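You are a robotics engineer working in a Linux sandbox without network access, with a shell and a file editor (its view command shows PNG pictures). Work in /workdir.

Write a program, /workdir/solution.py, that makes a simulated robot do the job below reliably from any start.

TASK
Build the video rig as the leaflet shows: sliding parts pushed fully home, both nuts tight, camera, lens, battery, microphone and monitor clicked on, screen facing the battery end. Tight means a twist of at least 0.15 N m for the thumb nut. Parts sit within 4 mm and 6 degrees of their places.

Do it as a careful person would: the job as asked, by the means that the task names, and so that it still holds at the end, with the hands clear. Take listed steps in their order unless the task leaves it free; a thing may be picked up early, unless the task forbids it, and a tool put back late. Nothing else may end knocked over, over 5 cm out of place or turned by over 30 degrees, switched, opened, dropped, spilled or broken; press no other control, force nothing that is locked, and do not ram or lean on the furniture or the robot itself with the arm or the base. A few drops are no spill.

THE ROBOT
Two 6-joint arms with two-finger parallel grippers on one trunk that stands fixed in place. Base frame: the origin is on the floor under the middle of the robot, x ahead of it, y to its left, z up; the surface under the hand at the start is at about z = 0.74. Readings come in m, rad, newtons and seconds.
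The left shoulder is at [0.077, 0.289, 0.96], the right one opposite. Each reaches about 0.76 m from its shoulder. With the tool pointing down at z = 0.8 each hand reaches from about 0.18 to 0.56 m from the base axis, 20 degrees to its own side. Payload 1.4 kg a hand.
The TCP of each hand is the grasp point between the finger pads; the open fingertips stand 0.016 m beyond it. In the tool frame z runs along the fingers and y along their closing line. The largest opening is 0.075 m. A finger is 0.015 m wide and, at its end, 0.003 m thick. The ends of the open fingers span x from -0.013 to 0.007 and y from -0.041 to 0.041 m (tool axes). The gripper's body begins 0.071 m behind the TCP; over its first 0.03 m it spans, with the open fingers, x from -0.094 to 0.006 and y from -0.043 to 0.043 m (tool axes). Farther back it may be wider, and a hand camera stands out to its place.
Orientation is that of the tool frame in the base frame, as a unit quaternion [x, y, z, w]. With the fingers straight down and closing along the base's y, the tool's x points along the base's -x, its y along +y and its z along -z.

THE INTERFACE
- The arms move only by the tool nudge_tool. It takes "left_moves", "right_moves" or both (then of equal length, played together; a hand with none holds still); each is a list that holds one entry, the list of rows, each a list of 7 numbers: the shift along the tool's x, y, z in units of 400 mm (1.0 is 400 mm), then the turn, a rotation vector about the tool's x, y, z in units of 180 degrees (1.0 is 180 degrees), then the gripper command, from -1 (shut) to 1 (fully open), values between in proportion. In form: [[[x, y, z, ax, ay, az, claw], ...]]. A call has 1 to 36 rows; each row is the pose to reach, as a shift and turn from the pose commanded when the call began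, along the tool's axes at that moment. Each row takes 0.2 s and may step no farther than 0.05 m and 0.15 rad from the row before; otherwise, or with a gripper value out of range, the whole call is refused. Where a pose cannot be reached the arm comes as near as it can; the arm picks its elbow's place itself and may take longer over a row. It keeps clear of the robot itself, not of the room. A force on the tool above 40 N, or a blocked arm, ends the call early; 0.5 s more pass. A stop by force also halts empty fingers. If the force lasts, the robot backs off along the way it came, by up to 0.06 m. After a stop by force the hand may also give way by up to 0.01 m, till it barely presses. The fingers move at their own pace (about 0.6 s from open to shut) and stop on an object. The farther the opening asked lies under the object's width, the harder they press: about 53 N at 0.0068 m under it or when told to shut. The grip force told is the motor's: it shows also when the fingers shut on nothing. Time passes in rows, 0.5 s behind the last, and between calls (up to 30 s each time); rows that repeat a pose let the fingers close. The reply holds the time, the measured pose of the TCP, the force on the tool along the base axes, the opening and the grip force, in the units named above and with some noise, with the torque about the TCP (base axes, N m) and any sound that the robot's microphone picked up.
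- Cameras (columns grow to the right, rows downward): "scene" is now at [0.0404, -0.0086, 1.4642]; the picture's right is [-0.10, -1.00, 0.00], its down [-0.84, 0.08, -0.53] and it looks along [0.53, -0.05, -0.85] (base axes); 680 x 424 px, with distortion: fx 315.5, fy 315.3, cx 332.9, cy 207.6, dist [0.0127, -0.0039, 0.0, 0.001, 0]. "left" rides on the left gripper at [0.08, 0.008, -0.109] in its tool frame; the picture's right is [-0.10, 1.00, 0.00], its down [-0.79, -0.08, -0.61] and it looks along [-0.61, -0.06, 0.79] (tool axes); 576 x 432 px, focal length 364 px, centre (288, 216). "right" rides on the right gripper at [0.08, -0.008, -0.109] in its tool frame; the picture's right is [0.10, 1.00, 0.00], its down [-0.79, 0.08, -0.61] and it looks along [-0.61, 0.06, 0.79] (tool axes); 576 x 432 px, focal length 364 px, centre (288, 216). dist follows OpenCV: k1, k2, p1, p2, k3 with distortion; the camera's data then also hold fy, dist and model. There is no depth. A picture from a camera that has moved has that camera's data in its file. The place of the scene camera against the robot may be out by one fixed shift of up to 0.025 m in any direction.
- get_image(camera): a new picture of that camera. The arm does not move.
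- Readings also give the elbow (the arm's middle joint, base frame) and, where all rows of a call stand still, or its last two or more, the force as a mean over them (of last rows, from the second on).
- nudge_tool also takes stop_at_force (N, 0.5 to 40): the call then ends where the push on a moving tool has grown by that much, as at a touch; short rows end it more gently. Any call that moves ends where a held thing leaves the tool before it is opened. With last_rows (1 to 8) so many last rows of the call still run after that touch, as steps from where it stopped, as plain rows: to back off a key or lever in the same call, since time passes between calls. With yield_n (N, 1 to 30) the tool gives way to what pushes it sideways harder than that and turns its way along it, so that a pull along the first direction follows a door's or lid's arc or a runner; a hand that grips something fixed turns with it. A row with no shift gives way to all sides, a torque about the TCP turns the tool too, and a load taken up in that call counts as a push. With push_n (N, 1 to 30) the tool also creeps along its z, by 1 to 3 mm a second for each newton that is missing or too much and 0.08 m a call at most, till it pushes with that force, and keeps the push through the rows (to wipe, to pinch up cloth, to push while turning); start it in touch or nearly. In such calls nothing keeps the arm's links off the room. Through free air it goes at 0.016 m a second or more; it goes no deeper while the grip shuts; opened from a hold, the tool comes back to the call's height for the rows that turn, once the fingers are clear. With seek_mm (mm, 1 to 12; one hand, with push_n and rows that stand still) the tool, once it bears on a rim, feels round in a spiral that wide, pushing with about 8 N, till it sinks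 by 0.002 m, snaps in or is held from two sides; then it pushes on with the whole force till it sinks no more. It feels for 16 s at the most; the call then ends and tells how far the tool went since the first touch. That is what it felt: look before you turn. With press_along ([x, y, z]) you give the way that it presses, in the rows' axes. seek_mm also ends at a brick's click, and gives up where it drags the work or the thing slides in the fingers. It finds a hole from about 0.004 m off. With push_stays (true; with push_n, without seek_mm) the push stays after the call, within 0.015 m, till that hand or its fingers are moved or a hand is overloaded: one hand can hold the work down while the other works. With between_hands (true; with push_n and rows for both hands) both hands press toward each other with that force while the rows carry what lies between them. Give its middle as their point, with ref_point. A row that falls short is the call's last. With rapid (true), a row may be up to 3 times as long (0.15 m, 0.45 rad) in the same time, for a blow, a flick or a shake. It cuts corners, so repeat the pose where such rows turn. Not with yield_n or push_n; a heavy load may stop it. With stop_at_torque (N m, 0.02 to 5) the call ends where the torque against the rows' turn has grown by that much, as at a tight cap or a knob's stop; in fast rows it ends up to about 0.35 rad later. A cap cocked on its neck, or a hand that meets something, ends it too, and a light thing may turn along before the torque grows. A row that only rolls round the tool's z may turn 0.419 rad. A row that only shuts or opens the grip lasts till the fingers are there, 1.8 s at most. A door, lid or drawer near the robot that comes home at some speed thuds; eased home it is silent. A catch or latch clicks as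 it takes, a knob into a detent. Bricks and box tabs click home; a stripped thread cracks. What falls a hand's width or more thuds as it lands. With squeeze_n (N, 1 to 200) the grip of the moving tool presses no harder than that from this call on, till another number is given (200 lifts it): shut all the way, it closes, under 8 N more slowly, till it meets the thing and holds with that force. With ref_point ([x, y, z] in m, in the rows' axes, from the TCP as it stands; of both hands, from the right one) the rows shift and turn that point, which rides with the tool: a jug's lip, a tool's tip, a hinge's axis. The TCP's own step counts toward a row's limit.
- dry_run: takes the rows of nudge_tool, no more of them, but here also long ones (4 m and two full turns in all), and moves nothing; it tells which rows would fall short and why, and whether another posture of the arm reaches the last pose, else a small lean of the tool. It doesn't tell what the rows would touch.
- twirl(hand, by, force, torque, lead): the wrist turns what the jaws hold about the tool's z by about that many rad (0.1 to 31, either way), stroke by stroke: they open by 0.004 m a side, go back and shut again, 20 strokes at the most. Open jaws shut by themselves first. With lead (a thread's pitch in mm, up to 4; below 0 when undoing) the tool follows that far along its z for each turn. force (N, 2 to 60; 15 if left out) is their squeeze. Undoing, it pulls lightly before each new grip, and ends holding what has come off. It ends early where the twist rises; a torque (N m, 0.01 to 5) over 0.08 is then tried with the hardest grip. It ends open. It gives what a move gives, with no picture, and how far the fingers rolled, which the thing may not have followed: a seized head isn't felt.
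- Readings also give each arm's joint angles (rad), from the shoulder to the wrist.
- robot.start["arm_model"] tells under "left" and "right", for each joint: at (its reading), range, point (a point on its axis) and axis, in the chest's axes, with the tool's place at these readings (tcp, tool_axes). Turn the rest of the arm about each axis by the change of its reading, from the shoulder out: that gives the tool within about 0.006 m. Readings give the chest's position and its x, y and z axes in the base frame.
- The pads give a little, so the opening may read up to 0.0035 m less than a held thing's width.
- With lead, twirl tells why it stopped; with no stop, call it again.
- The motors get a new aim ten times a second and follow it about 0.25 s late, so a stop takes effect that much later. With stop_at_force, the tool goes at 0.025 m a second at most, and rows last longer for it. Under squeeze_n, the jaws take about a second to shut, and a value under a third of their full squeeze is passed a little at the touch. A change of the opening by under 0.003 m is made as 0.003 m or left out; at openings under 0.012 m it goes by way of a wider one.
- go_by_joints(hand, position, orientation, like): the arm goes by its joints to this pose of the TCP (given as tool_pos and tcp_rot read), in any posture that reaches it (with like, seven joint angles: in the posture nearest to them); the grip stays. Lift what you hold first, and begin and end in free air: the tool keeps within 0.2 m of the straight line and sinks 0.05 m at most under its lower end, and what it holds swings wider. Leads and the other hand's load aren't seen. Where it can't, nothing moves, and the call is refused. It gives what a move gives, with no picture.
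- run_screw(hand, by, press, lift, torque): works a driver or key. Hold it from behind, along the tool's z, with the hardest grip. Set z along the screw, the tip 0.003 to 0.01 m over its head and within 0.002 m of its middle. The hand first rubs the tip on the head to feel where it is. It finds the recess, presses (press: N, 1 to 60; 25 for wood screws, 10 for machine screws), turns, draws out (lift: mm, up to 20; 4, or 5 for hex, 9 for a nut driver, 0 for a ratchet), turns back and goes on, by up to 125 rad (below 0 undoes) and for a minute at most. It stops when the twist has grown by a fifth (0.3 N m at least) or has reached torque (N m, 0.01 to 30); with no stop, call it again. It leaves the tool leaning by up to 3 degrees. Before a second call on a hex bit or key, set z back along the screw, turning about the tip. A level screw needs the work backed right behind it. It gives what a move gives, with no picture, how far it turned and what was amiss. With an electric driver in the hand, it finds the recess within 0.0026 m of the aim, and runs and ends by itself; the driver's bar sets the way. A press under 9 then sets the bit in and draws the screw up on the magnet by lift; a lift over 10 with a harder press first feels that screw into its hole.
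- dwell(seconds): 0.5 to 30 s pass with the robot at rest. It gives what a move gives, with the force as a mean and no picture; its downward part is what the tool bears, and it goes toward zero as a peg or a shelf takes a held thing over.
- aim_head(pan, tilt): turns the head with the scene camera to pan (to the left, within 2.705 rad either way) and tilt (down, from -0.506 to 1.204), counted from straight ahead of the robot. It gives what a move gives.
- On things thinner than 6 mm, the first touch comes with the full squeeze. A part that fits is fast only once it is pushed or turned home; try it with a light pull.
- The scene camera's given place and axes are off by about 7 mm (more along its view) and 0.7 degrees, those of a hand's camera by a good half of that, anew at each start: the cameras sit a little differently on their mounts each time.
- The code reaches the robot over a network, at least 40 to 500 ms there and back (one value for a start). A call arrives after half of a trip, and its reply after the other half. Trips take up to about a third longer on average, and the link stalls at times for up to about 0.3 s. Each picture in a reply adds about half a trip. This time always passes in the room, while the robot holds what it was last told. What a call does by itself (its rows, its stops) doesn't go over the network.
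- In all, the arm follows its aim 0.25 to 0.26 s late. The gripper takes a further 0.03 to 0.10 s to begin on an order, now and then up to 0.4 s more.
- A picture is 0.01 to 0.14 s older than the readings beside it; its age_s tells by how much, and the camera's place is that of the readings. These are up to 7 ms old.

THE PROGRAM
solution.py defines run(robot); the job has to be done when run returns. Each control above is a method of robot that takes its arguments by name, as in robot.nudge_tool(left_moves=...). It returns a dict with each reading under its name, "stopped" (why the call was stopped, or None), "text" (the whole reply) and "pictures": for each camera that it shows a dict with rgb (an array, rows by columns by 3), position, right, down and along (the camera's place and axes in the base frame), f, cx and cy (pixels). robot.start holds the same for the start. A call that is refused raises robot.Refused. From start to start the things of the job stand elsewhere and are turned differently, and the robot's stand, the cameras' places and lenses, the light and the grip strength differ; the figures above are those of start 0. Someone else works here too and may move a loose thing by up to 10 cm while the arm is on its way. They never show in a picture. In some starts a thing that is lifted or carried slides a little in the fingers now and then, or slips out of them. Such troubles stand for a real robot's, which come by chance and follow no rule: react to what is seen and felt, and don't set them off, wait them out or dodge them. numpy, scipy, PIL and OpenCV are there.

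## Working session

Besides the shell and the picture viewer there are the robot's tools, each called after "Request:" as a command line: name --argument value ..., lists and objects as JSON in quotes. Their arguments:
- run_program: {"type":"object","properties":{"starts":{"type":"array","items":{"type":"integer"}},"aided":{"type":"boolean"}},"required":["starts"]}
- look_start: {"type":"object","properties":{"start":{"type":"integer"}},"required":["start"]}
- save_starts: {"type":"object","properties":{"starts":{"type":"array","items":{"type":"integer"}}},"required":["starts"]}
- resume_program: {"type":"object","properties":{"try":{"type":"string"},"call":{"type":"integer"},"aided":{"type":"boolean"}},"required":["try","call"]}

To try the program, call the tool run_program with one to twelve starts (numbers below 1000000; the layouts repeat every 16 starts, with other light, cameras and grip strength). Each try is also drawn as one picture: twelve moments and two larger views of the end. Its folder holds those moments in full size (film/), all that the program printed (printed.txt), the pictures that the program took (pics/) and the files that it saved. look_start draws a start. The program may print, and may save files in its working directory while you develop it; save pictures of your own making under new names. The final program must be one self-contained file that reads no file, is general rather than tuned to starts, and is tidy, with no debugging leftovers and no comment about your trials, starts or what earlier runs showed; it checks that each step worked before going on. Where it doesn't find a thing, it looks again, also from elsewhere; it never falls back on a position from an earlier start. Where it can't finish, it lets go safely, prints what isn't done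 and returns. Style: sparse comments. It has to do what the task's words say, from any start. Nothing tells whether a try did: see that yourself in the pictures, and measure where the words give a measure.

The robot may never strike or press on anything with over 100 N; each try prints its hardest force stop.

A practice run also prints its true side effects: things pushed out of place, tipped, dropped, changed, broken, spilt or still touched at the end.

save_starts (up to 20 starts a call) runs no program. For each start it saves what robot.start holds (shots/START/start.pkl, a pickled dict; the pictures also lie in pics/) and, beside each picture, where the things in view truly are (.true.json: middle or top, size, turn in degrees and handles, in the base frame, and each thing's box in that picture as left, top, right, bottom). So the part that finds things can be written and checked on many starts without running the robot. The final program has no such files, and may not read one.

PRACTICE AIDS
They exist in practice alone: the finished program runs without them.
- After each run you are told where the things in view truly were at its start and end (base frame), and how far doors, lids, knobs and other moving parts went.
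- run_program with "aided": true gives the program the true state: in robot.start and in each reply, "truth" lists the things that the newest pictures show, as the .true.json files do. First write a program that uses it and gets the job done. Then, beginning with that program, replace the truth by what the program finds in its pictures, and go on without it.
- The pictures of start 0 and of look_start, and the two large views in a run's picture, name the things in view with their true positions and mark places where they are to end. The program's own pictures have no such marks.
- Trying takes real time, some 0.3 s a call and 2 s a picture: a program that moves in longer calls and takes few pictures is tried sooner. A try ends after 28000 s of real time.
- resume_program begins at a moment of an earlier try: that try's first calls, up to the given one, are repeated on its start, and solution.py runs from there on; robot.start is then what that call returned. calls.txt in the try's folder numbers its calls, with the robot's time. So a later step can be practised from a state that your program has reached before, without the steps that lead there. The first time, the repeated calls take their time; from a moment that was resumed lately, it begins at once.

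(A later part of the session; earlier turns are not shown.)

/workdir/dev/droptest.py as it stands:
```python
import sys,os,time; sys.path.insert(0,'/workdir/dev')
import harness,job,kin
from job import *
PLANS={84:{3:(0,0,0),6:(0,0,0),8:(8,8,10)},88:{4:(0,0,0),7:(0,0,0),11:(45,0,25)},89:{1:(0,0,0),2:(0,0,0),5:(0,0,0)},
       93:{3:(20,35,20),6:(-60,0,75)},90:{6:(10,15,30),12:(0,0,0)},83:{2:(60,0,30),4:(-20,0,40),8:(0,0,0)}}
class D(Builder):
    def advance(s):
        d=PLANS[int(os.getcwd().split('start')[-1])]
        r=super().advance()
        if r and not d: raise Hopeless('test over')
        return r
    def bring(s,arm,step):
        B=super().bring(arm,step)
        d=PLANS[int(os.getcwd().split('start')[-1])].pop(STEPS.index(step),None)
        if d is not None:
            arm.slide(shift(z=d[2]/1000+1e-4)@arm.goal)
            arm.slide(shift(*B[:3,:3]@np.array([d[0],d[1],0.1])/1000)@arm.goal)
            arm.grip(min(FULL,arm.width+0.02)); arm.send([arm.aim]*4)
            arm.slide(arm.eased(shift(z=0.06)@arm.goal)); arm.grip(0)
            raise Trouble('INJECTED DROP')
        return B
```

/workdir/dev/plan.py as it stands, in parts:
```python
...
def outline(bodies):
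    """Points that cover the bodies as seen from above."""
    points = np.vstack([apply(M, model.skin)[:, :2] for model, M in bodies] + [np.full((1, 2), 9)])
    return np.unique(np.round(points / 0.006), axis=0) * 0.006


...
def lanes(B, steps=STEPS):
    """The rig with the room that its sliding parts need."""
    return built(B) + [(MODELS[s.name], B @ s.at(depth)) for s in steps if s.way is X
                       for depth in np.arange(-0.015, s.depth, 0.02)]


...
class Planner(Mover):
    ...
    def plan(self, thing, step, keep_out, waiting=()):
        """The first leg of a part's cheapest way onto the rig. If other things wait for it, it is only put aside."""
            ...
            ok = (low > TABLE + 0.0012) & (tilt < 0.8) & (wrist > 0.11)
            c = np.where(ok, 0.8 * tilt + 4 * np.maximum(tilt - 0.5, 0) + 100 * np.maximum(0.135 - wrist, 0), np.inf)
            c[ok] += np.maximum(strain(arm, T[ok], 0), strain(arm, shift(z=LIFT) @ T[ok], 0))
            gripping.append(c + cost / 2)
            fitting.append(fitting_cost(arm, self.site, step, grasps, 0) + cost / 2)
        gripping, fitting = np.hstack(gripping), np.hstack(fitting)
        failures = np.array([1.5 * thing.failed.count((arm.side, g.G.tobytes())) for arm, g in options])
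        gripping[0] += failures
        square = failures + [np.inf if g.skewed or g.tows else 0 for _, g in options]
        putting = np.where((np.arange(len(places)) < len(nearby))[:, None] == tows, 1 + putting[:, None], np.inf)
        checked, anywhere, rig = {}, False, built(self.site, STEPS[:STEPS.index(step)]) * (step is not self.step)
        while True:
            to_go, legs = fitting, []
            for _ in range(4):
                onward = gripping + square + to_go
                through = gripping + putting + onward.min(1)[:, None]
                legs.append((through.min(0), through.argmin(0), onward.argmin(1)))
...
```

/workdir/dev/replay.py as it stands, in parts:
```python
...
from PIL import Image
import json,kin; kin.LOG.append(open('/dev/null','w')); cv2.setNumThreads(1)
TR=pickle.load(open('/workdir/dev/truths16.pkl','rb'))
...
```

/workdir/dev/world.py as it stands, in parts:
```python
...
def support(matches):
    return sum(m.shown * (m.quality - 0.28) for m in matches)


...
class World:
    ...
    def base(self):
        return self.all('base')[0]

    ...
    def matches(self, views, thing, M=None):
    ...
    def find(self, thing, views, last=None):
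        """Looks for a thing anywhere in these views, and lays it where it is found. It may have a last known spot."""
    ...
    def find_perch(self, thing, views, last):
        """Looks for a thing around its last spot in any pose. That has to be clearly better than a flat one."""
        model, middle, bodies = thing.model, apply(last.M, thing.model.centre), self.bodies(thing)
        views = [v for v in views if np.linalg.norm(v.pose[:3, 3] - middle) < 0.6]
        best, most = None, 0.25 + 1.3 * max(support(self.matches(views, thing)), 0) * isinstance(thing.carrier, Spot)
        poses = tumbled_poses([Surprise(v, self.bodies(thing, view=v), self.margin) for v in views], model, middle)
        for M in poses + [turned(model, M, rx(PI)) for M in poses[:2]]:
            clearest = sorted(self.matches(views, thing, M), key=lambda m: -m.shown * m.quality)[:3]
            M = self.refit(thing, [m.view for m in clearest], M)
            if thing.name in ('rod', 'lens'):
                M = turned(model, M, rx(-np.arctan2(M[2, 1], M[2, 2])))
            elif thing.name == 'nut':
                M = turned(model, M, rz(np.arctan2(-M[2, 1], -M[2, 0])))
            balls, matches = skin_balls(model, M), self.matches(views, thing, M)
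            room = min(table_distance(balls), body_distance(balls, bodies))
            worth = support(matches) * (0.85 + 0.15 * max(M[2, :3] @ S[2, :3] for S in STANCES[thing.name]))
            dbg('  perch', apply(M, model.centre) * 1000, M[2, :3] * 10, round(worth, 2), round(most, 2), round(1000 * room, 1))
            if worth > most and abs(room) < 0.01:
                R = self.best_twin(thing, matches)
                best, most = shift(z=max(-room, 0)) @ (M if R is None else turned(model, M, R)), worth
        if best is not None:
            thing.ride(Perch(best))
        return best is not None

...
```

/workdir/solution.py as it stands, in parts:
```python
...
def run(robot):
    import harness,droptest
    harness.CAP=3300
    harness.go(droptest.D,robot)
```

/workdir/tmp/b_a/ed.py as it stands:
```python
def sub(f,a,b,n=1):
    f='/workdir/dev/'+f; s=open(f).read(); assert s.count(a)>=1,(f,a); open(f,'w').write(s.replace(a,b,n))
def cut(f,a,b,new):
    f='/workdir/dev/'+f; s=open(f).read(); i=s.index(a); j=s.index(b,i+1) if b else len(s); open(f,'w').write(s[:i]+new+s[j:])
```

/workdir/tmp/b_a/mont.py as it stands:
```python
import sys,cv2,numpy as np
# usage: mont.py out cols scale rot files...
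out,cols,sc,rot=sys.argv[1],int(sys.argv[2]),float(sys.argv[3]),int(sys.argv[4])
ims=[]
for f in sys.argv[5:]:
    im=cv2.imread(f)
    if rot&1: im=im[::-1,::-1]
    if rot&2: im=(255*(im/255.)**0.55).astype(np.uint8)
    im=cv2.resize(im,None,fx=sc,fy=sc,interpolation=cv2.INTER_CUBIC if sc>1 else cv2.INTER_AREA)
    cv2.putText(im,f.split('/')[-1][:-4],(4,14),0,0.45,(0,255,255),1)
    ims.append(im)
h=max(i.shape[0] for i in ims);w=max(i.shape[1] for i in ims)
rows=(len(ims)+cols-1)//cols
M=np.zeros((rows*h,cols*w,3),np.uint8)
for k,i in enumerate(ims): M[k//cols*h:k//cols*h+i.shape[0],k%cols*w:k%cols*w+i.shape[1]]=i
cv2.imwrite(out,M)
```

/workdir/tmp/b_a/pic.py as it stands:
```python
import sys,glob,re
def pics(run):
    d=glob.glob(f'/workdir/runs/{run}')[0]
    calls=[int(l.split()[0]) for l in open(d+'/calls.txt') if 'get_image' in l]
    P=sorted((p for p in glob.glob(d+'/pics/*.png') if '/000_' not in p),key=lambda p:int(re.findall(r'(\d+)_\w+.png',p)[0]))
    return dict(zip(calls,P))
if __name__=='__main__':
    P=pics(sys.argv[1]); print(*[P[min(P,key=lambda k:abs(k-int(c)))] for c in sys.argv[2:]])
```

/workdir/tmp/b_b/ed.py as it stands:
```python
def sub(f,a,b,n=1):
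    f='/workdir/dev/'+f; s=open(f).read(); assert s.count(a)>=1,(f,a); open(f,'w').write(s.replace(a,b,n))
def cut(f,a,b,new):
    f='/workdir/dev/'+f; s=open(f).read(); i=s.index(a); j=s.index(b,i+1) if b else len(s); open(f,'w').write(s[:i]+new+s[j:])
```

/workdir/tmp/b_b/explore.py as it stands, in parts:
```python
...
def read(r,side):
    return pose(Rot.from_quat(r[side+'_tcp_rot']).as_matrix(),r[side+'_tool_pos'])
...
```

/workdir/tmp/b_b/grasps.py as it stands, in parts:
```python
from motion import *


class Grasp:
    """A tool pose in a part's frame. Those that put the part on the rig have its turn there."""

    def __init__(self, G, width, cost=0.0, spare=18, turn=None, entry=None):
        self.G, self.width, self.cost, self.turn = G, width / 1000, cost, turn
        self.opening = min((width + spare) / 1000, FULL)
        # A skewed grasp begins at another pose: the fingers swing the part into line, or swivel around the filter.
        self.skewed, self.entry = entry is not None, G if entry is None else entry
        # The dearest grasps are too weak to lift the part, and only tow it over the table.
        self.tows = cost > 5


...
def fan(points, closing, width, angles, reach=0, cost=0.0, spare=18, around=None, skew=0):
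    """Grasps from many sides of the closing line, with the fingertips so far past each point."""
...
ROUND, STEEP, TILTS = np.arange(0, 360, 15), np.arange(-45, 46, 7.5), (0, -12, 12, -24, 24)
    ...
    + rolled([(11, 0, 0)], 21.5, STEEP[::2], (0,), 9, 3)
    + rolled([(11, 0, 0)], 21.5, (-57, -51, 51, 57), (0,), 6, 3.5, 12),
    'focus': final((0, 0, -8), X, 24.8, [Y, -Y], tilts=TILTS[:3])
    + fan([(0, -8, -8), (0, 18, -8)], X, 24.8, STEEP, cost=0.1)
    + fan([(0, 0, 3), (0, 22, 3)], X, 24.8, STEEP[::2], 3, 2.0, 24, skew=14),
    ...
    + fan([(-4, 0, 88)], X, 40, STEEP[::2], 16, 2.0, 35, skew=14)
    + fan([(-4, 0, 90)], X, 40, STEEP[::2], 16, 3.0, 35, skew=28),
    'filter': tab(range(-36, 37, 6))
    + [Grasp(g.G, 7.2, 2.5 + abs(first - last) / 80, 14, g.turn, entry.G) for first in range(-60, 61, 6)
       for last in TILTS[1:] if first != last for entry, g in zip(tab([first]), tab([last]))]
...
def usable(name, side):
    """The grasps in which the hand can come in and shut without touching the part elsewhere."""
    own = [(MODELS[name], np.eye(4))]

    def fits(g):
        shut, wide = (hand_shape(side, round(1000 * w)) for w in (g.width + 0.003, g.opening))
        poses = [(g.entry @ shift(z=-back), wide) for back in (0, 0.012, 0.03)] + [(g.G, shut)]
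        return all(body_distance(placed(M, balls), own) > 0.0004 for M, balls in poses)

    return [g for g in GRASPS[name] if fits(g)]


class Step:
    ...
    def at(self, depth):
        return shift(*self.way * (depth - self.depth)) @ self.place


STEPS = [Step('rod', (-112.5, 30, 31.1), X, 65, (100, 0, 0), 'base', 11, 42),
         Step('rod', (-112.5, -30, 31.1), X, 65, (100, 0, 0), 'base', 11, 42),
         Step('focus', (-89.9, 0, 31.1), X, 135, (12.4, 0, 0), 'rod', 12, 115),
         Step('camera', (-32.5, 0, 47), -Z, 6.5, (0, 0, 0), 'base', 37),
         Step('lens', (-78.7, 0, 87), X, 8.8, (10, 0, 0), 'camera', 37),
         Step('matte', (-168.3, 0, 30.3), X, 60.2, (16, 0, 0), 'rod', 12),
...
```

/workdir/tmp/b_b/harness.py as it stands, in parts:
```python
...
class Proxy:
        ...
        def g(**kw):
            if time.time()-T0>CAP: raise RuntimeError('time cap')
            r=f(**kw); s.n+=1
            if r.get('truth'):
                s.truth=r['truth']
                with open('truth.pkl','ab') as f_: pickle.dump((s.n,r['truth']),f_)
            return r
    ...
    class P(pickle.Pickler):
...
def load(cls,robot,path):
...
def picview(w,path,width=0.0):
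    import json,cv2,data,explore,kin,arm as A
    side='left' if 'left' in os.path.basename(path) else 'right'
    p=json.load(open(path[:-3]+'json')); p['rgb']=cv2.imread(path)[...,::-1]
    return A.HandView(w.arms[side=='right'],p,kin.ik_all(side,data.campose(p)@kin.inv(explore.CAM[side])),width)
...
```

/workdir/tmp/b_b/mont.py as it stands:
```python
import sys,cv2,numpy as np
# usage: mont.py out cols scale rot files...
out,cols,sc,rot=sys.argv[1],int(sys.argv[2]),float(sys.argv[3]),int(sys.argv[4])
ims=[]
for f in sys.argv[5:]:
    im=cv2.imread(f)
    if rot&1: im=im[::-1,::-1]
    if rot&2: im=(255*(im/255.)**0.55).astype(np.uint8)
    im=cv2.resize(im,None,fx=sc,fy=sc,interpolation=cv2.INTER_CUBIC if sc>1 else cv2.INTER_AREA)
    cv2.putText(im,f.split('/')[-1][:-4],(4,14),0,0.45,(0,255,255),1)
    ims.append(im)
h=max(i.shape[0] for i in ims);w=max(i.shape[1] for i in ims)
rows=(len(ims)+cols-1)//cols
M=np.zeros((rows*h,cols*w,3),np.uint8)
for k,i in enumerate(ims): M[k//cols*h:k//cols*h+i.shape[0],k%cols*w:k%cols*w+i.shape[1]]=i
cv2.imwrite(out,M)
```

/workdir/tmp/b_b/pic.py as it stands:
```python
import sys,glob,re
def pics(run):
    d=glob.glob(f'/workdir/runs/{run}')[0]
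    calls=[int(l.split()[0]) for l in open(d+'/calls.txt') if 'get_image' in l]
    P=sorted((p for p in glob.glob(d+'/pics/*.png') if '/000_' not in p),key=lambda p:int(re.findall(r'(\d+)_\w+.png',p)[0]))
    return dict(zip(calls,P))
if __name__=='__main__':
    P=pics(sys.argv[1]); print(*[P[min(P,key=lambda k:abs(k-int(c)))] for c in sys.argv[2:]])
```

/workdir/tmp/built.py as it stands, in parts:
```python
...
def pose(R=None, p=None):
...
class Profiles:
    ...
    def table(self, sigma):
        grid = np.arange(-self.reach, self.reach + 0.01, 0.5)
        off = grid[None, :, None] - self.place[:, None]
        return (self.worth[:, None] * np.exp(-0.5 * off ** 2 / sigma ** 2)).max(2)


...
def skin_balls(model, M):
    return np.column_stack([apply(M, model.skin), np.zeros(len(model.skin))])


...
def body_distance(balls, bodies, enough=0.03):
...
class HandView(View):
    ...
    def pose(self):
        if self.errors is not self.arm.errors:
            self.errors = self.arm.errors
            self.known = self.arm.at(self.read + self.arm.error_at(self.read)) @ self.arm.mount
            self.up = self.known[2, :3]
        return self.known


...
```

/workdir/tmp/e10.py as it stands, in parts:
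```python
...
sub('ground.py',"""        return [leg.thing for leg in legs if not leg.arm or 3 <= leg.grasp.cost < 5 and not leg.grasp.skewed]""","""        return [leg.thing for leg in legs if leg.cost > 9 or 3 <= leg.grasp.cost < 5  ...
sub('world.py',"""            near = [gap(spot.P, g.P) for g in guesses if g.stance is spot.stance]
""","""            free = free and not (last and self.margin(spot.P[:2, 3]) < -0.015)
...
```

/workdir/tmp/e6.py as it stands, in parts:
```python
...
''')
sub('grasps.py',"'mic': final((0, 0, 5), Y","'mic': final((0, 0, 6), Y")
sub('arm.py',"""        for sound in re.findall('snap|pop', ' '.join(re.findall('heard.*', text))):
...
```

Request:
run_program --starts '[84,88,89,93,90,83]' --aided true

```text
start 84: the program ran to its end; ended at 2970 s after 1199 calls; force stops 0; side effects: none; picture: runs/053_start84/film.png
truly, at the start (base frame, m): rig base middle [0.379, 0.08, 0.769], turned -85.0 degrees; support rod middle [0.238, 0.434, 0.759], turned 155.0 degrees; support rod middle [0.284, 0.413, 0.759], turned 155.0 degrees; focus unit middle [0.463, 0.334, 0.774], turned 43.0 degrees; matte box middle [0.241, 0.656, 0.794], turned -69.0 degrees; filter frame middle [0.507, 0.586, 0.795], turned -81.0 degrees; top plate middle [0.557, -0.323, 0.749], turned 98.0 degrees; box camera middle [0.292, -0.359, 0.769], turned -19.0 degrees; camera lens middle [0.236, 0.152, 0.77], turned 151.0 degrees; rig battery middle [0.409, -0.087, 0.756], turned 19.0 degrees; thumb nut middle [0.271, -0.077, 0.748], turned 29.0 degrees; thumb nut middle [0.23, 0.034, 0.748], turned -156.0 degrees; camera microphone middle [0.284, -0.245, 0.755], turned 0.0 degrees; camera monitor middle [0.644, -0.128, 0.752], turned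 -172.0 degrees; rod rest middle [0.261, 0.424, 0.749], turned -115.0 degrees; filter rest middle [0.507, 0.586, 0.755], turned -81.0 degrees
truly, at the end (base frame, m): rig base middle [0.386, -0.023, 0.769], turned -90.0 degrees; support rod middle [0.356, 0.09, 0.771], turned -93.0 degrees; support rod middle [0.416, 0.09, 0.771], turned -93.0 degrees; focus unit middle [0.372, 0.068, 0.792], turned -90.0 degrees; matte box middle [0.387, 0.15, 0.811], turned -90.0 degrees; filter frame middle [0.386, 0.139, 0.837], turned -90.0 degrees; top plate middle [0.514, 0.027, 0.75], turned -76.0 degrees; box camera middle [0.386, 0.01, 0.831], turned -90.0 degrees; camera lens middle [0.386, 0.088, 0.827], turned 180.0 degrees; rig battery middle [0.386, -0.065, 0.817], turned 89.0 degrees; thumb nut middle [0.271, -0.077, 0.748], turned 29.0 degrees; thumb nut middle [0.23, 0.034, 0.748], turned -156.0 degrees; camera microphone middle [0.284, -0.245, 0.755], turned 0.0 degrees; camera monitor middle [0.644, -0.128, 0.752], turned -172.0 degrees; filter rest middle [0.507, 0.585, 0.755], turned -81.0 degrees; rod rest middle [0.261, 0.424, 0.749], turned -114.0 degrees
CRASH

start 88: the program ran to its end; ended at 2266 s after 1000 calls; force stops 0; side effects: none; picture: runs/053_start88/film.png
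truly, at the start (base frame, m): rig base middle [0.452, 0.09, 0.769], turned 0.0 degrees; support rod middle [0.252, 0.33, 0.759], turned -173.0 degrees; support rod middle [0.302, 0.336, 0.759], turned -173.0 degrees; focus unit middle [0.421, -0.07, 0.774], turned 110.0 degrees; matte box middle [0.384, 0.302, 0.794], turned -156.0 degrees; filter frame middle [0.52, 0.449, 0.795], turned -88.0 degrees; top plate middle [0.413, -0.281, 0.749], turned -108.0 degrees; box camera middle [0.567, -0.247, 0.769], turned 165.0 degrees; camera lens middle [0.316, 0.04, 0.77], turned -167.0 degrees; rig battery middle [0.299, -0.186, 0.756], turned -150.0 degrees; thumb nut middle [0.338, 0.169, 0.748], turned 118.0 degrees; thumb nut middle [0.257, 0.155, 0.748], turned 108.0 degrees; camera microphone middle [0.557, -0.093, 0.755], turned -68.0 degrees; camera monitor middle [0.349, -0.489, 0.752], turned -109.0 degrees; lens rest middle [0.317, 0.044, 0.746], turned -76.0 degrees; rod rest middle [0.277, 0.333, 0.749], turned -83.0 degrees
truly, at the end (base frame, m): rig base middle [0.445, -0.055, 0.769], turned -43.0 degrees; support rod middle [0.383, 0.044, 0.771], turned -45.0 degrees; support rod middle [0.342, -0.001, 0.771], turned -34.0 degrees; focus unit middle [0.369, -0.005, 0.792], turned -43.0 degrees; matte box middle [0.384, 0.302, 0.794], turned -156.0 degrees; filter frame middle [0.52, 0.449, 0.795], turned -88.0 degrees; top plate middle [0.413, -0.281, 0.749], turned -108.0 degrees; box camera middle [0.421, -0.033, 0.831], turned -43.0 degrees; camera lens middle [0.334, 0.047, 0.777], turned -142.0 degrees; rig battery middle [0.299, -0.186, 0.756], turned -150.0 degrees; thumb nut middle [0.338, 0.169, 0.748], turned 118.0 degrees; thumb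 nut middle [0.304, -0.388, 0.748], turned 131.0 degrees; camera microphone middle [0.498, -0.425, 0.755], turned -113.0 degrees; camera monitor middle [0.349, -0.489, 0.752], turned -109.0 degrees; rod rest middle [0.277, 0.333, 0.749], turned -83.0 degrees; filter rest middle [0.52, 0.449, 0.755], turned -88.0 degrees
Stopped there is no way to take the lens

start 89: the program ran to its end; ended at 2512 s after 950 calls; force stops 0; side effects: none; picture: runs/053_start89/film.png
truly, at the start (base frame, m): rig base middle [0.409, -0.037, 0.769], turned -111.0 degrees; support rod middle [0.309, 0.387, 0.759], turned -160.0 degrees; support rod middle [0.356, 0.404, 0.759], turned -160.0 degrees; focus unit middle [0.492, 0.134, 0.774], turned 129.0 degrees; matte box middle [0.699, 0.367, 0.794], turned -152.0 degrees; filter frame middle [0.453, 0.334, 0.795], turned -80.0 degrees; top plate middle [0.501, -0.251, 0.749], turned 178.0 degrees; box camera middle [0.274, -0.262, 0.769], turned 60.0 degrees; camera lens middle [0.365, 0.131, 0.77], turned 173.0 degrees; rig battery middle [0.516, -0.419, 0.756], turned -120.0 degrees; thumb nut middle [0.358, 0.239, 0.748], turned 160.0 degrees; thumb nut middle [0.586, -0.191, 0.748], turned 83.0 degrees; camera microphone middle [0.578, -0.041, 0.755], turned -100.0 degrees; camera monitor middle [0.408, -0.374, 0.752], turned 21.0 degrees; rod rest middle [0.332, 0.395, 0.749], turned -70.0 degrees; filter rest middle [0.453, 0.334, 0.755], turned -80.0 degrees
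truly, at the end (base frame, m): rig base middle [0.398, -0.082, 0.769], turned -119.0 degrees; focus unit middle [0.43, 0.005, 0.792], turned -119.0 degrees; filter frame middle [0.453, 0.334, 0.795], turned -80.0 degrees; top plate middle [0.501, -0.251, 0.749], turned 178.0 degrees; box camera middle [0.414, -0.053, 0.831], turned -120.0 degrees; camera lens middle [0.453, 0.015, 0.827], turned 150.0 degrees; rig battery middle [0.516, -0.419, 0.756], turned -120.0 degrees; thumb nut middle [0.358, 0.239, 0.748], turned 160.0 degrees; camera microphone middle [0.577, -0.041, 0.755], turned -101.0 degrees; camera monitor middle [0.408, -0.374, 0.752], turned 21.0 degrees; rod rest middle [0.331, 0.395, 0.749], turned -70.0 degrees; filter rest middle [0.453, 0.334, 0.755], turned -80.0 degrees
Stopped there is no way to take the matte

start 93: the program ran to its end; ended at 1488 s after 700 calls; force stops 0; side effects: none; picture: runs/053_start93/film.png
truly, at the start (base frame, m): rig base middle [0.43, 0.081, 0.769], turned 23.0 degrees; support rod middle [0.296, 0.298, 0.759], turned -178.0 degrees; support rod middle [0.346, 0.3, 0.759], turned -178.0 degrees; focus unit middle [0.473, 0.343, 0.774], turned -115.0 degrees; matte box middle [0.599, 0.439, 0.794], turned -32.0 degrees; filter frame middle [0.429, 0.461, 0.795], turned -95.0 degrees; top plate middle [0.52, -0.275, 0.749], turned -1.0 degrees; box camera middle [0.273, -0.41, 0.769], turned 175.0 degrees; camera lens middle [0.273, 0.137, 0.77], turned 171.0 degrees; rig battery middle [0.382, -0.366, 0.756], turned 173.0 degrees; thumb nut middle [0.561, 0.044, 0.748], turned -102.0 degrees; thumb nut middle [0.236, -0.094, 0.748], turned 140.0 degrees; camera microphone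 middle [0.584, -0.085, 0.755], turned 117.0 degrees; camera monitor middle [0.624, -0.416, 0.752], turned -173.0 degrees; filter rest middle [0.429, 0.461, 0.755], turned -95.0 degrees; rod rest middle [0.321, 0.299, 0.749], turned -88.0 degrees
truly, at the end (base frame, m): rig base middle [0.381, -0.093, 0.769], turned -99.0 degrees; support rod middle [0.428, 0.014, 0.771], turned -102.0 degrees; support rod middle [0.369, 0.024, 0.771], turned -102.0 degrees; focus unit middle [0.381, 0.0, 0.792], turned -99.0 degrees; matte box middle [0.408, 0.079, 0.811], turned -99.0 degrees; filter frame middle [0.429, 0.461, 0.795], turned -95.0 degrees; top plate middle [0.52, -0.275, 0.749], turned -1.0 degrees; box camera middle [0.386, -0.061, 0.831], turned -100.0 degrees; camera lens middle [0.399, 0.016, 0.827], turned 170.0 degrees; rig battery middle [0.374, -0.135, 0.817], turned 81.0 degrees; thumb nut middle [0.561, 0.044, 0.748], turned -102.0 degrees; thumb nut middle [0.236, -0.094, 0.748], turned 140.0 degrees; camera microphone middle [0.584, -0.085, 0.755], turned 117.0 degrees; camera monitor middle [0.624, -0.416, 0.752], turned -173.0 degrees; rod rest middle [0.323, 0.306, 0.749], turned -91.0 degrees; filter rest middle [0.429, 0.461, 0.755], turned -95.0 degrees
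Stopped test over

start 90: the program ran to its end; ended at 2232 s after 1028 calls; force stops 0; side effects: wj rig nut1 is still touched; picture: runs/053_start90/film.png
truly, at the start (base frame, m): rig base middle [0.377, -0.079, 0.769], turned 19.0 degrees; support rod middle [0.355, 0.291, 0.759], turned -179.0 degrees; support rod middle [0.405, 0.291, 0.759], turned -179.0 degrees; focus unit middle [0.592, 0.191, 0.774], turned -177.0 degrees; matte box middle [0.509, 0.29, 0.794], turned 5.0 degrees; filter frame middle [0.437, 0.467, 0.795], turned -76.0 degrees; top plate middle [0.311, -0.283, 0.749], turned 68.0 degrees; box camera middle [0.5, -0.244, 0.769], turned 96.0 degrees; camera lens middle [0.392, 0.119, 0.77], turned 175.0 degrees; rig battery middle [0.577, -0.388, 0.756], turned 61.0 degrees; thumb nut middle [0.58, 0.069, 0.748], turned 98.0 degrees; thumb nut middle [0.596, 0.016, 0.748], turned 120.0 degrees; camera microphone middle [0.59, -0.157, 0.755], turned -94.0 degrees; camera monitor middle [0.341, -0.475, 0.752], turned 138.0 degrees; rod rest middle [0.38, 0.291, 0.749], turned -89.0 degrees; filter rest middle [0.437, 0.467, 0.755], turned -76.0 degrees
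truly, at the end (base frame, m): rig base middle [0.335, -0.122, 0.769], turned -69.0 degrees; support rod middle [0.267, -0.027, 0.771], turned -65.0 degrees; support rod middle [0.323, -0.005, 0.771], turned -65.0 degrees; focus unit middle [0.289, -0.042, 0.792], turned -69.0 degrees; matte box middle [0.274, 0.04, 0.811], turned -69.0 degrees; filter frame middle [0.279, 0.029, 0.837], turned -69.0 degrees; top plate middle [0.323, -0.091, 0.866], turned -69.0 degrees; box camera middle [0.324, -0.092, 0.831], turned -69.0 degrees; camera lens middle [0.296, -0.019, 0.827], turned 21.0 degrees; rig battery middle [0.35, -0.162, 0.817], turned -69.0 degrees; thumb nut middle [0.315, -0.069, 0.874], turned 24.0 degrees; thumb nut middle [0.332, -0.115, 0.879], turned -34.0 degrees; camera microphone middle [0.59, -0.157, 0.755], turned -94.0 degrees; camera monitor middle [0.341, -0.475, 0.752], turned 138.0 degrees; lens rest middle [0.394, 0.123, 0.746], turned -94.0 degrees; leaflet middle [0.759, -0.044, 0.873], turned -91.0 degrees
CRASH

start 83: the program ran to its end; ended at 2359 s after 1040 calls; force stops 0; side effects: none; picture: runs/053_start83/film.png
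truly, at the start (base frame, m): rig base middle [0.435, 0.081, 0.769], turned 74.0 degrees; support rod middle [0.335, 0.45, 0.759], turned 150.0 degrees; support rod middle [0.378, 0.426, 0.759], turned 150.0 degrees; focus unit middle [0.583, 0.056, 0.774], turned 172.0 degrees; matte box middle [0.569, 0.339, 0.794], turned -78.0 degrees; filter frame middle [0.505, 0.494, 0.795], turned -60.0 degrees; top plate middle [0.4, -0.187, 0.749], turned -93.0 degrees; box camera middle [0.283, -0.02, 0.769], turned 174.0 degrees; camera lens middle [0.267, 0.161, 0.77], turned -168.0 degrees; rig battery middle [0.272, -0.252, 0.756], turned -134.0 degrees; thumb nut middle [0.607, 0.229, 0.748], turned 142.0 degrees; thumb nut middle [0.458, 0.254, 0.748], turned 97.0 degrees; camera microphone middle [0.658, -0.128, 0.755], turned -3.0 degrees; camera monitor middle [0.521, -0.258, 0.752], turned 139.0 degrees; rod rest middle [0.356, 0.438, 0.749], turned -120.0 degrees; filter rest middle [0.505, 0.494, 0.755], turned -60.0 degrees
truly, at the end (base frame, m): rig base middle [0.347, -0.061, 0.769], turned -113.0 degrees; support rod middle [0.361, 0.055, 0.771], turned -180.0 degrees; support rod middle [0.419, 0.032, 0.771], turned -175.0 degrees; focus unit middle [0.368, 0.028, 0.793], turned -113.0 degrees; matte box middle [0.569, 0.339, 0.794], turned -78.0 degrees; filter frame middle [0.505, 0.494, 0.795], turned -60.0 degrees; top plate middle [0.33, -0.349, 0.749], turned -180.0 degrees; box camera middle [0.359, -0.031, 0.831], turned -112.0 degrees; camera lens middle [0.405, 0.079, 0.768], turned 69.0 degrees; rig battery middle [0.272, -0.252, 0.756], turned -134.0 degrees; thumb nut middle [0.607, 0.229, 0.748], turned 142.0 degrees; thumb nut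 middle [0.458, 0.254, 0.748], turned 97.0 degrees; camera microphone middle [0.658, -0.128, 0.755], turned -3.0 degrees; camera monitor middle [0.521, -0.258, 0.752], turned 139.0 degrees; rod rest middle [0.356, 0.438, 0.749], turned -120.0 degrees; filter rest middle [0.505, 0.494, 0.755], turned -60.0 degrees
Stopped there is no way to take the lens
```

```bash
cd /workdir/runs; for s in 84 88 89 93 90 83; do echo "== $s"; sed -n '/INJECTED/,$p' 053_start$s/log.txt | grep "TROUBLE\|found\|DONE\|Error\|^[0-9]* [a-z]* \(left\|right\)" | sed 's/ was .*\] \[/ [/; s/ cpu.*//' | cut -c1-110 | awk '{k=$2 $3 $4; if(k!=p && k!=pp) print; pp=p; p=k}' | head -24; done
```

```text
== 84
329 TROUBLE INJECTED DROP
339   not found camera [385.4  10.4 783.7] [0. 0. 1.]
376 camera left 1.1 [400.1 360.  740. ] 21
398 camera left 0.0 False 0
437 DONE camera real 1303
437 lens left 1.0 [400.  391.6 764.2] 0
456 lens left 0.0 False 0
505 DONE lens real 1544
505 matte left 0.0 False 0
539 DONE matte real 1651
539 battery left 2.1 [450. 440. 740.] 45
556 battery left 0.2 False 12
577 TROUBLE INJECTED DROP
585   not found battery [385.2 -64.3 770. ] [0. 0. 1.]
618 battery right 0.2 False 11
662 DONE battery real 2015
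662 filter left 0.3 False 18
703 DONE filter real 2177
727 plate right 0.2 False 12
747 TROUBLE INJECTED DROP
755   not found plate [391.1   7.2 748.8] [0. 0. 1.]
791 TROUBLE there is no way to take the plate
832 TROUBLE there is no way to take the plate
873 TROUBLE there is no way to take the plate
== 88
513 TROUBLE INJECTED DROP
523   found lens [355.1  31.8 770. ] [0. 0. 1.]
523 TROUBLE there is no way to take the lens
533   not found lens [327.6  55.6 771.6] [ 0. -0.  1.]
568 TROUBLE there is no way to take the lens
612 TROUBLE there is no way to take the lens
655 TROUBLE there is no way to take the lens
699 TROUBLE there is no way to take the lens
742 TROUBLE there is no way to take the lens
788 TROUBLE there is no way to take the lens
829 TROUBLE there is no way to take the lens
873 TROUBLE there is no way to take the lens
914 TROUBLE there is no way to take the lens
957 TROUBLE there is no way to take the lens
998 TROUBLE there is no way to take the lens
== 89
148 TROUBLE INJECTED DROP
156   found rod [454.8  93.5 759.1] [0. 0. 1.]
156 rod left 0.0 False 0
160 TROUBLE the rod is not where it was
168   found rod [469.6 100.6 747.1] [0. 0. 1.]
168 rod left 1.5 False 0
214 DONE rod real 693
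214 focus left 0.2 False 12
233 TROUBLE INJECTED DROP
241   found focus [510.5 139.1 774.8] [0. 0. 1.]
241 focus left 1.7 False 12
294 DONE focus real 924
300 camera right 5.0 [ 279.6 -233.3  785. ] 30
327 camera right 2.5 [ 283.3 -370.4  785. ] 0
345 camera right 1.5 [ 310.  -439.9  740. ] 45
364 camera right 0.0 False 0
400 DONE camera real 1199
400 lens left 0.0 False 0
446 DONE lens real 1346
446 matte left 4.7 [484. 500. 753.] 15
460 TROUBLE the grip on the matte failed
461 matte left 2.2 [484. 500. 753.] 45
483 matte left 0.2 False 12
502 TROUBLE INJECTED DROP
== 93
375 TROUBLE INJECTED DROP
384   not found camera [420.2 -91.3 783.7] [0. 0. 1.]
417   found camera [417.6 -94.9 783.7] [0. 0. 1.]
417 camera right 1.5 False 1
457 DONE camera real 1273
457 lens left 0.0 False 0
505 DONE lens real 1419
505 matte left 1.2 [494. 300. 753.] 30
523 matte left 0.0 False 0
555 DONE matte real 1576
555 battery right 3.1 [ 360.  -429.9  756. ] 0
573 battery right 2.1 [ 470. -420.  740.] 45
593 battery right 0.2 False 12
612 TROUBLE INJECTED DROP
620   not found lens rest [272.7 136.8 746.5] [0. 0. 1.]
620   found battery [281.3  94.7 756. ] [1. 0. 0.]
620 battery right 3.3 [ 341.5 -252.3  756. ] 0
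639 battery right 2.1 [ 300. -460.  740.] 45
657 battery right 0.2 False 12
698 TROUBLE test over
== 90
634 TROUBLE INJECTED DROP
643   found battery [ 407.5 -244.3  756. ] [-1.  0.  0.]
643 battery right 3.0 [480. -30. 756.] 15
660 battery right 2.0 [ 310. -300.  740.] 45
682 battery right 0.0 False 0
720 DONE battery real 1997
720 filter left 0.0 False 0
732 TROUBLE the filter has slid in the fingers
782 DONE filter real 2193
791 plate right 0.0 False 0
824 DONE plate real 2320
824 nut left 1.2 [490. 320. 740.] 30
843 nut left 0.0 False 0
964 DONE nut real 3123
964 nut left 1.2 [430.  10. 740.] 30
983 nut right 0.0 False 0
    if time.time()-T0>CAP: raise RuntimeError('time cap')
RuntimeError: time cap
== 83
386 TROUBLE INJECTED DROP
395   not found focus [400.5 107.7 774.8] [0. 0. 1.]
429 focus left 0.2 False 12
475 DONE focus real 1227
482 camera left 4.0 [440.9 630.9 785. ] 45
508 camera left 1.5 [310.1 289.9 740. ] 60
530 camera left 0.0 False 0
610 DONE camera real 1671
610 lens left 0.0 False 0
628 TROUBLE INJECTED DROP
636   found lens [409.4  79.8 770. ] [0. 0. 1.]
636 TROUBLE there is no way to take the lens
643   found lens [405.4  88.9 770. ] [0. 0. 1.]
650   found lens [405.7  94.7 770. ] [0. 0. 1.]
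657   not found lens [404.1  83.5 775.7] [0.1 0.  1. ]
692 TROUBLE there is no way to take the lens
733 TROUBLE there is no way to take the lens
776 TROUBLE there is no way to take the lens
819 TROUBLE there is no way to take the lens
862 TROUBLE there is no way to take the lens
908 TROUBLE there is no way to take the lens
951 TROUBLE there is no way to take the lens
995 TROUBLE there is no way to take the lens
1038 TROUBLE there is no way to take the lens
```

```bash
cd /workdir/runs; sed -n '/^502 TROUBLE/,$p' 053_start89/log.txt | grep -v perch | cut -c1-130 | head -8; sed -n '/^755/,$p' 053_start84/log.txt | grep perch | head -4; cd ../dev; grep -n "'lens':" -A3 models.py; python mont.py /workdir/tmp/m.jpg 3 0.75 1 $(python pic.py 053_start89 506 508 510) $(python pic.py 053_start88 519 521 523) $(python pic.py 053_start83 632 634 636)
```

```text
502 TROUBLE INJECTED DROP
503   LOST matte [523.7 134.3 881.6] 0.0
510   not found matte [523.7 134.3 794.5] was [523.7 134.3 794.5] [0. 0. 1.]
545   not found matte [523.7 134.3 794.5] was [523.7 134.3 794.5] [0. 0. 1.]
545   tumbled 5.83 35
545 TROUBLE there is no way to take the matte
553   not found matte [533.6  97.7 787.1] was [533.6  97.7 787.1] [-0.9  0.   0.4]
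590   not found matte [533.6  97.7 787.1] was [533.6  97.7 787.1] [-0.9  0.   0.4]
791   perch [514.   34.4 758.6] [-0.1 -4.1  9.1] 0.6 0.25 0.9
791   perch [508.1  70.5 717.7] [-2.4  0.5 -9.7] -0.02 0.6 -48.5
791   perch [509.6  32.8 751. ] [-0.2  4.1 -9.1] 0.86 0.6 -0.8
791   perch [510.8  34.6 748.9] [-0.   4.2 -9.1] 0.87 0.86 -1.9
25:    'lens': [cyl(0, (-73, -68), (0, 0), 47.5, 'black'), cyl(0, (-68, -64.5), (0, 0), 48, 'white'),
26-             cyl(0, (-64.5, 0), (0, 0), 48.4, 'black', 3), cyl(0, (0, 10), (0, 0), 21.5, 'steel', 1),
27-             decal(0, -73, -1, (0, 0), 40, 'glass')],
28-    'battery': [box(pm(16), pm(28), (0, 60), 'orange', 2.5), decal(1, 28, 1, (0, 41.4), (19.5, 23.3), 'black'),
```

View /workdir/tmp/m.jpg

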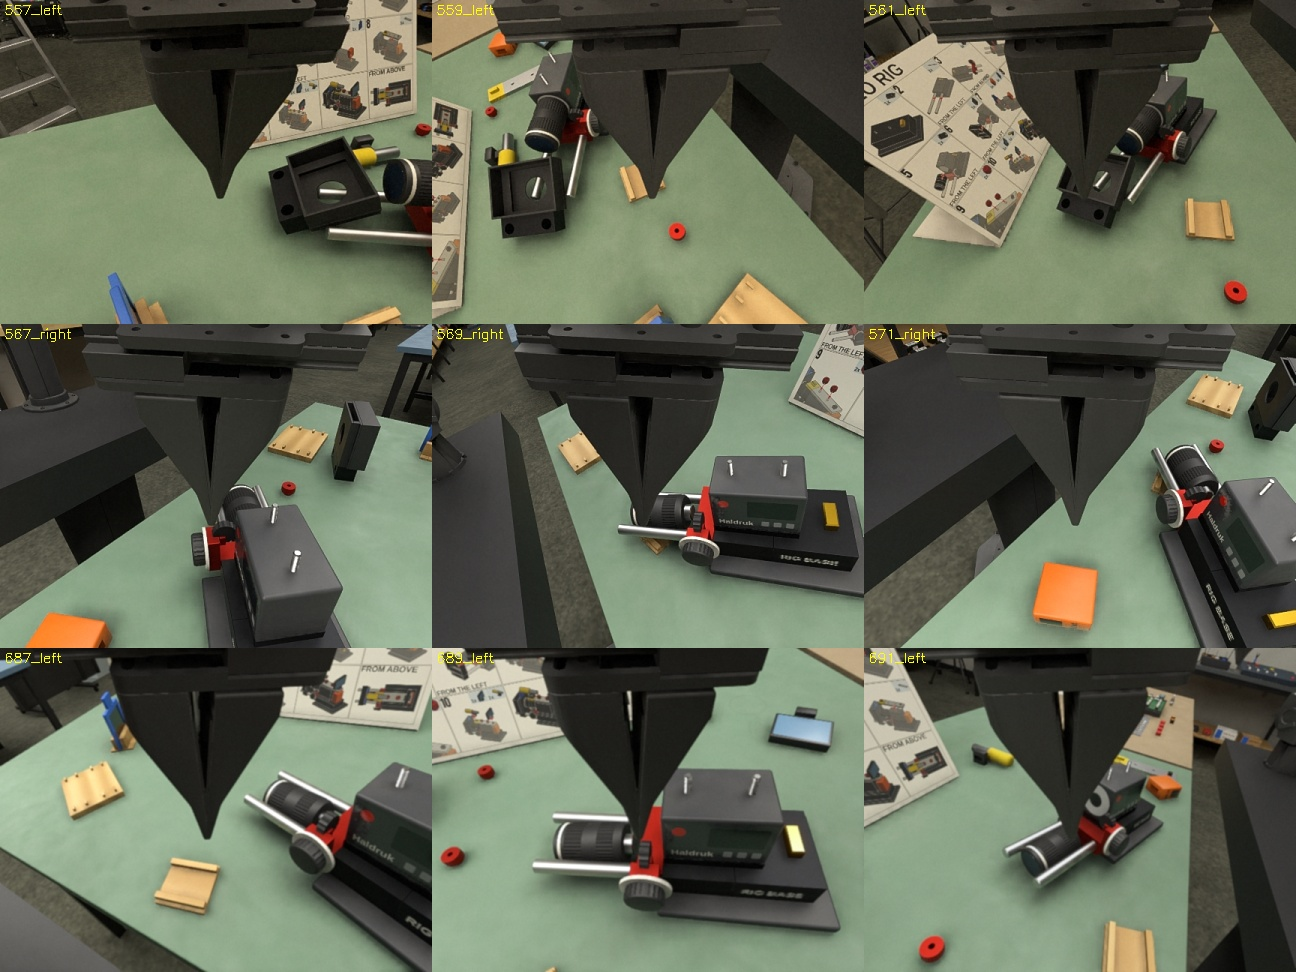

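```bash
cd /workdir/dev; grep -n "'matte':" -A7 models.py; grep -n "'focus':" -A4 models.py; ls /workdir/runs/053_start8[389]/ck*; grep -h "ck \|INJECTED" /workdir/runs/053_start8[389]/log.txt | tr '\n' ' '
```

```text
12:    'matte': [box(pm(16), pm(43), (-13, 16.5), 'black'), box((-24, 4), pm(52), (16.5, 96), 'dark'),
13-              box((4, 16), pm(48), (16.5, 96), 'dark'), decal(2, 96, 1, (8.6, 0), (9, 82.5), 'hole'),
14-              decal(0, 16, 1, (0, 55), 38.5, 'open'), decal(0, -24, -1, (0, 56.2), (99, 75), 'black'),
15-              *rod_holes(-16, -1, 0), *rod_holes(16, 1, 0)],
16-    'filter': [box(pm(3.5), pm(40), (0, 79), 'blue'), box(pm(3.6), pm(16), (79, 101), 'blue', 1.2),
17-               decal(0, 3.5, 1, (0, 39.5), (64, 62), 'tint'), decal(0, -3.5, -1, (0, 39.5), (64, 62), 'tint')],
18-    'plate': [box((-48, 86), pm(22), (0, 8.7), 'white'), box((-86, -48), pm(22), (0, 8.7), 'yellow'),
19-              box((-78, -58), pm(4.1), (8.7, 17.5), 'yellow', 1), box((62, 74), pm(6), (8.7, 17.5), 'black', 1),
8:    'focus': [box(pm(12.4), pm(43), (-13, 13.4), 'red'), box(pm(12.2), (-56.4, -43.7), (-2, 42), 'red'),
9-              cyl(1, (-59.6, -56.4), (0, 22.2), 46, 'white'), cyl(1, (-72, -59.6), (0, 22.2), 35, 'black', 1.5),
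10-              cyl(0, pm(4), (-37.3, 44.3), 24.5, 'black'),
11-              *rod_holes(-12.4, -1, 0, 'dark red'), *rod_holes(12.4, 1, 0, 'dark red')],
12-    'matte': [box(pm(16), pm(43), (-13, 16.5), 'black'), box((-24, 4), pm(52), (16.5, 96), 'dark'),
/workdir/runs/053_start83/ck_00room.pkl
/workdir/runs/053_start83/ck_00survey.pkl
/workdir/runs/053_start83/ck_01rod.pkl
/workdir/runs/053_start83/ck_02rod.pkl
/workdir/runs/053_start83/ck_03focus.pkl
/workdir/runs/053_start83/ck_04camera.pkl
/workdir/runs/053_start88/ck_00room.pkl
/workdir/runs/053_start88/ck_00survey.pkl
/workdir/runs/053_start88/ck_01rod.pkl
/workdir/runs/053_start88/ck_02rod.pkl
/workdir/runs/053_start88/ck_03focus.pkl
/workdir/runs/053_start88/ck_04camera.pkl
/workdir/runs/053_start89/ck_00room.pkl
/workdir/runs/053_start89/ck_00survey.pkl
/workdir/runs/053_start89/ck_01rod.pkl
/workdir/runs/053_start89/ck_02rod.pkl
/workdir/runs/053_start89/ck_03focus.pkl
/workdir/runs/053_start89/ck_04camera.pkl
/workdir/runs/053_start89/ck_05lens.pkl
0 [ck 00survey call 38] 0 [ck 00room call 252] 0 [ck 01rod call 298] 0 [ck 02rod call 345] 386 TROUBLE INJECTED DROP 0 [ck 03focus call 475] 0 [ck 04camera call 610] 628 TROUBLE INJECTED DROP 0 [ck 00survey call 38] 0 [ck 00room call 227] 0 [ck 01rod call 276] 0 [ck 02rod call 325] 0 [ck 03focus call 370] 0 [ck 04camera call 493] 513 TROUBLE INJECTED DROP 0 [ck 00survey call 38] 0 [ck 00room call 78] 0 [ck 01rod call 131] 148 TROUBLE INJECTED DROP 0 [ck 02rod call 214] 233 TROUBLE INJECTED DROP 0 [ck 03focus call 294] 0 [ck 04camera call 400] 0 [ck 05lens call 446] 502 TROUBLE INJECTED DROP 
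```

```bash
cd /workdir/dev; python - <<'E'
from ed import *
sub('grasps.py','''        # The dearest grasps are too weak to lift the part, and only tow it over the table.
        self.tows = cost > 5
''','''        self.tows, self.rescues = cost == TOW, cost == RESCUE
''')
sub('grasps.py','''from motion import *

''','''from motion import *

# The costs of grasps that only tow a part over the table, and of those that only get it out of a bad spot.
TOW, RESCUE = 6, 20

''')
sub('grasps.py','''(-57, -51, 51, 57), (0,), 6, 3.5, 12),
''','''(-57, -51, 51, 57), (0,), 6, 3.5, 12)
    + [g for high in (6, 11) for g in fan([(-35, 0, high)], Y, 49 - high ** 2 / 22, TILTS, cost=RESCUE)],
''')
sub('grasps.py','''16, 3.0, 35, skew=28),
''','''16, 3.0, 35, skew=28)
    + fan([(-9, y, 42) for y in pm(50.7)], Y, 2.5, np.arange(-30, 46, 15), cost=RESCUE, around=X),
''')
sub('grasps.py','if fits(g)]','if g.rescues or fits(g)]')
sub('plan.py','np.inf if g.skewed or g.tows else 0','np.inf if g.skewed or g.tows or g.rescues else 0')
E
cat > t3.py <<'E'
import sys; sys.path.insert(0,'/workdir/dev')
import harness,droptest,kin,glob,re,time
from job import *
from pic import pics
kin.LOG[:]=[open('/dev/null','w')]
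for run,ck,k,lo,hi in (('053_start88','04camera',4,515,569),('053_start83','04camera',4,630,637),('053_start83','04camera',4,637,644),('053_start83','04camera',4,651,693),('053_start89','05lens',5,503,546)):
    w=harness.load(droptest.D,None,f'/workdir/runs/{run}/ck_{ck}.pkl'); P=pics(run); w.step=STEPS[k]; t=w.all(w.step.name)[0]
    v=[harness.picview(w,P[c]) for c in P if lo<c<hi]
    w.lay(t,w.base.M@w.step.at(-0.012)); sp=t.carrier; t.carrier=None; f=w.find(t,v,sp); t.carrier=t.carrier or sp
    ok=w.find_perch(t,v,sp); leg=w.plan(t,w.step,outline(lanes(w.site,STEPS[k:])))
    print(f,ok,t.centre*1000,t.M[2,:3],leg.cost,leg.arm and (leg.thing.name,leg.arm.side,leg.grasp.width,(t.M@leg.grasp.G)[:3,2]))
E
export OMP_NUM_THREADS=1 OPENBLAS_NUM_THREADS=1; python t3.py
```

```text
True False [335.9  45.6 770. ] [0. 0. 1.] inf None
True True [406.   84.6 770.3] [ 0.1 -0.   1. ] 21.00253252807135 ('lens', 'left', 0.0435, array([-0. , -0.1, -1. ]))
False True [404.2  79.2 772.8] [-0.1  0.   1. ] 21.002686283921108 ('lens', 'left', 0.0435, array([-0. , -0.1, -1. ]))
False True [406.2  84.2 773.9] [ 0.1 -0.   1. ] 21.004254850550957 ('lens', 'left', 0.047363636363636365, array([-0. , -0.1, -1. ]))
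False True [532.7  97.5 785.9] [-0.9 -0.   0.4] 21.45092617139418 ('matte', 'left', 0.0025, array([ 0.1,  0.3, -0.9]))
```

```bash
cd /workdir/dev; python - <<'E'
from ed import *
sub('world.py','''        """Looks for a thing around its last spot in any pose. That has to be clearly better than a flat one."""
''','''        """Looks for a thing around its last spot in any pose. Away from the rig, a flat pose is preferred."""
''')
sub('world.py','''        best, most = None, 0.25 + 1.3 * max(support(self.matches(views, thing)), 0) * isinstance(thing.carrier, Spot)
''','''        rig = [(t.model, t.M) for t in self.things if not t.loose]
        flat = isinstance(thing.carrier, Spot) and body_distance(skin_balls(model, thing.M), rig) > 0.002
        best, most = None, 0.25 + 1.3 * max(support(self.matches(views, thing)), 0) * flat
''')
E
export OMP_NUM_THREADS=1 OPENBLAS_NUM_THREADS=1; python t3.py
python - <<'E'
import re
s=open('/workdir/dev/droptest.py').read()
s=re.sub(r'PLANS=.*?\nclass','PLANS={88:{4:(0,0,0)},89:{5:(0,0,0)},84:{4:(-20,0,40)}}\nclass',s,flags=re.S)
open('/workdir/dev/droptest.py','w').write(s)
E
sed -i 's/CAP=3300/CAP=1500/' /workdir/solution.py
```

```text
True True [329.1  47.  781.5] [ 0.1 -0.   1. ] 21.00252212710989 ('lens', 'left', 0.047363636363636365, array([ 0.1, -0.1, -1. ]))
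True True [406.   84.6 770.3] [ 0.1 -0.   1. ] 21.00253252807135 ('lens', 'left', 0.0435, array([-0. , -0.1, -1. ]))
False True [404.2  79.2 772.8] [-0.1  0.   1. ] 21.002686283921108 ('lens', 'left', 0.0435, array([-0. , -0.1, -1. ]))
False True [406.2  84.2 773.9] [ 0.1 -0.   1. ] 21.004254850550957 ('lens', 'left', 0.047363636363636365, array([-0. , -0.1, -1. ]))
False True [532.7  97.5 785.9] [-0.9 -0.   0.4] 21.45092617139418 ('matte', 'left', 0.0025, array([ 0.1,  0.3, -0.9]))
```

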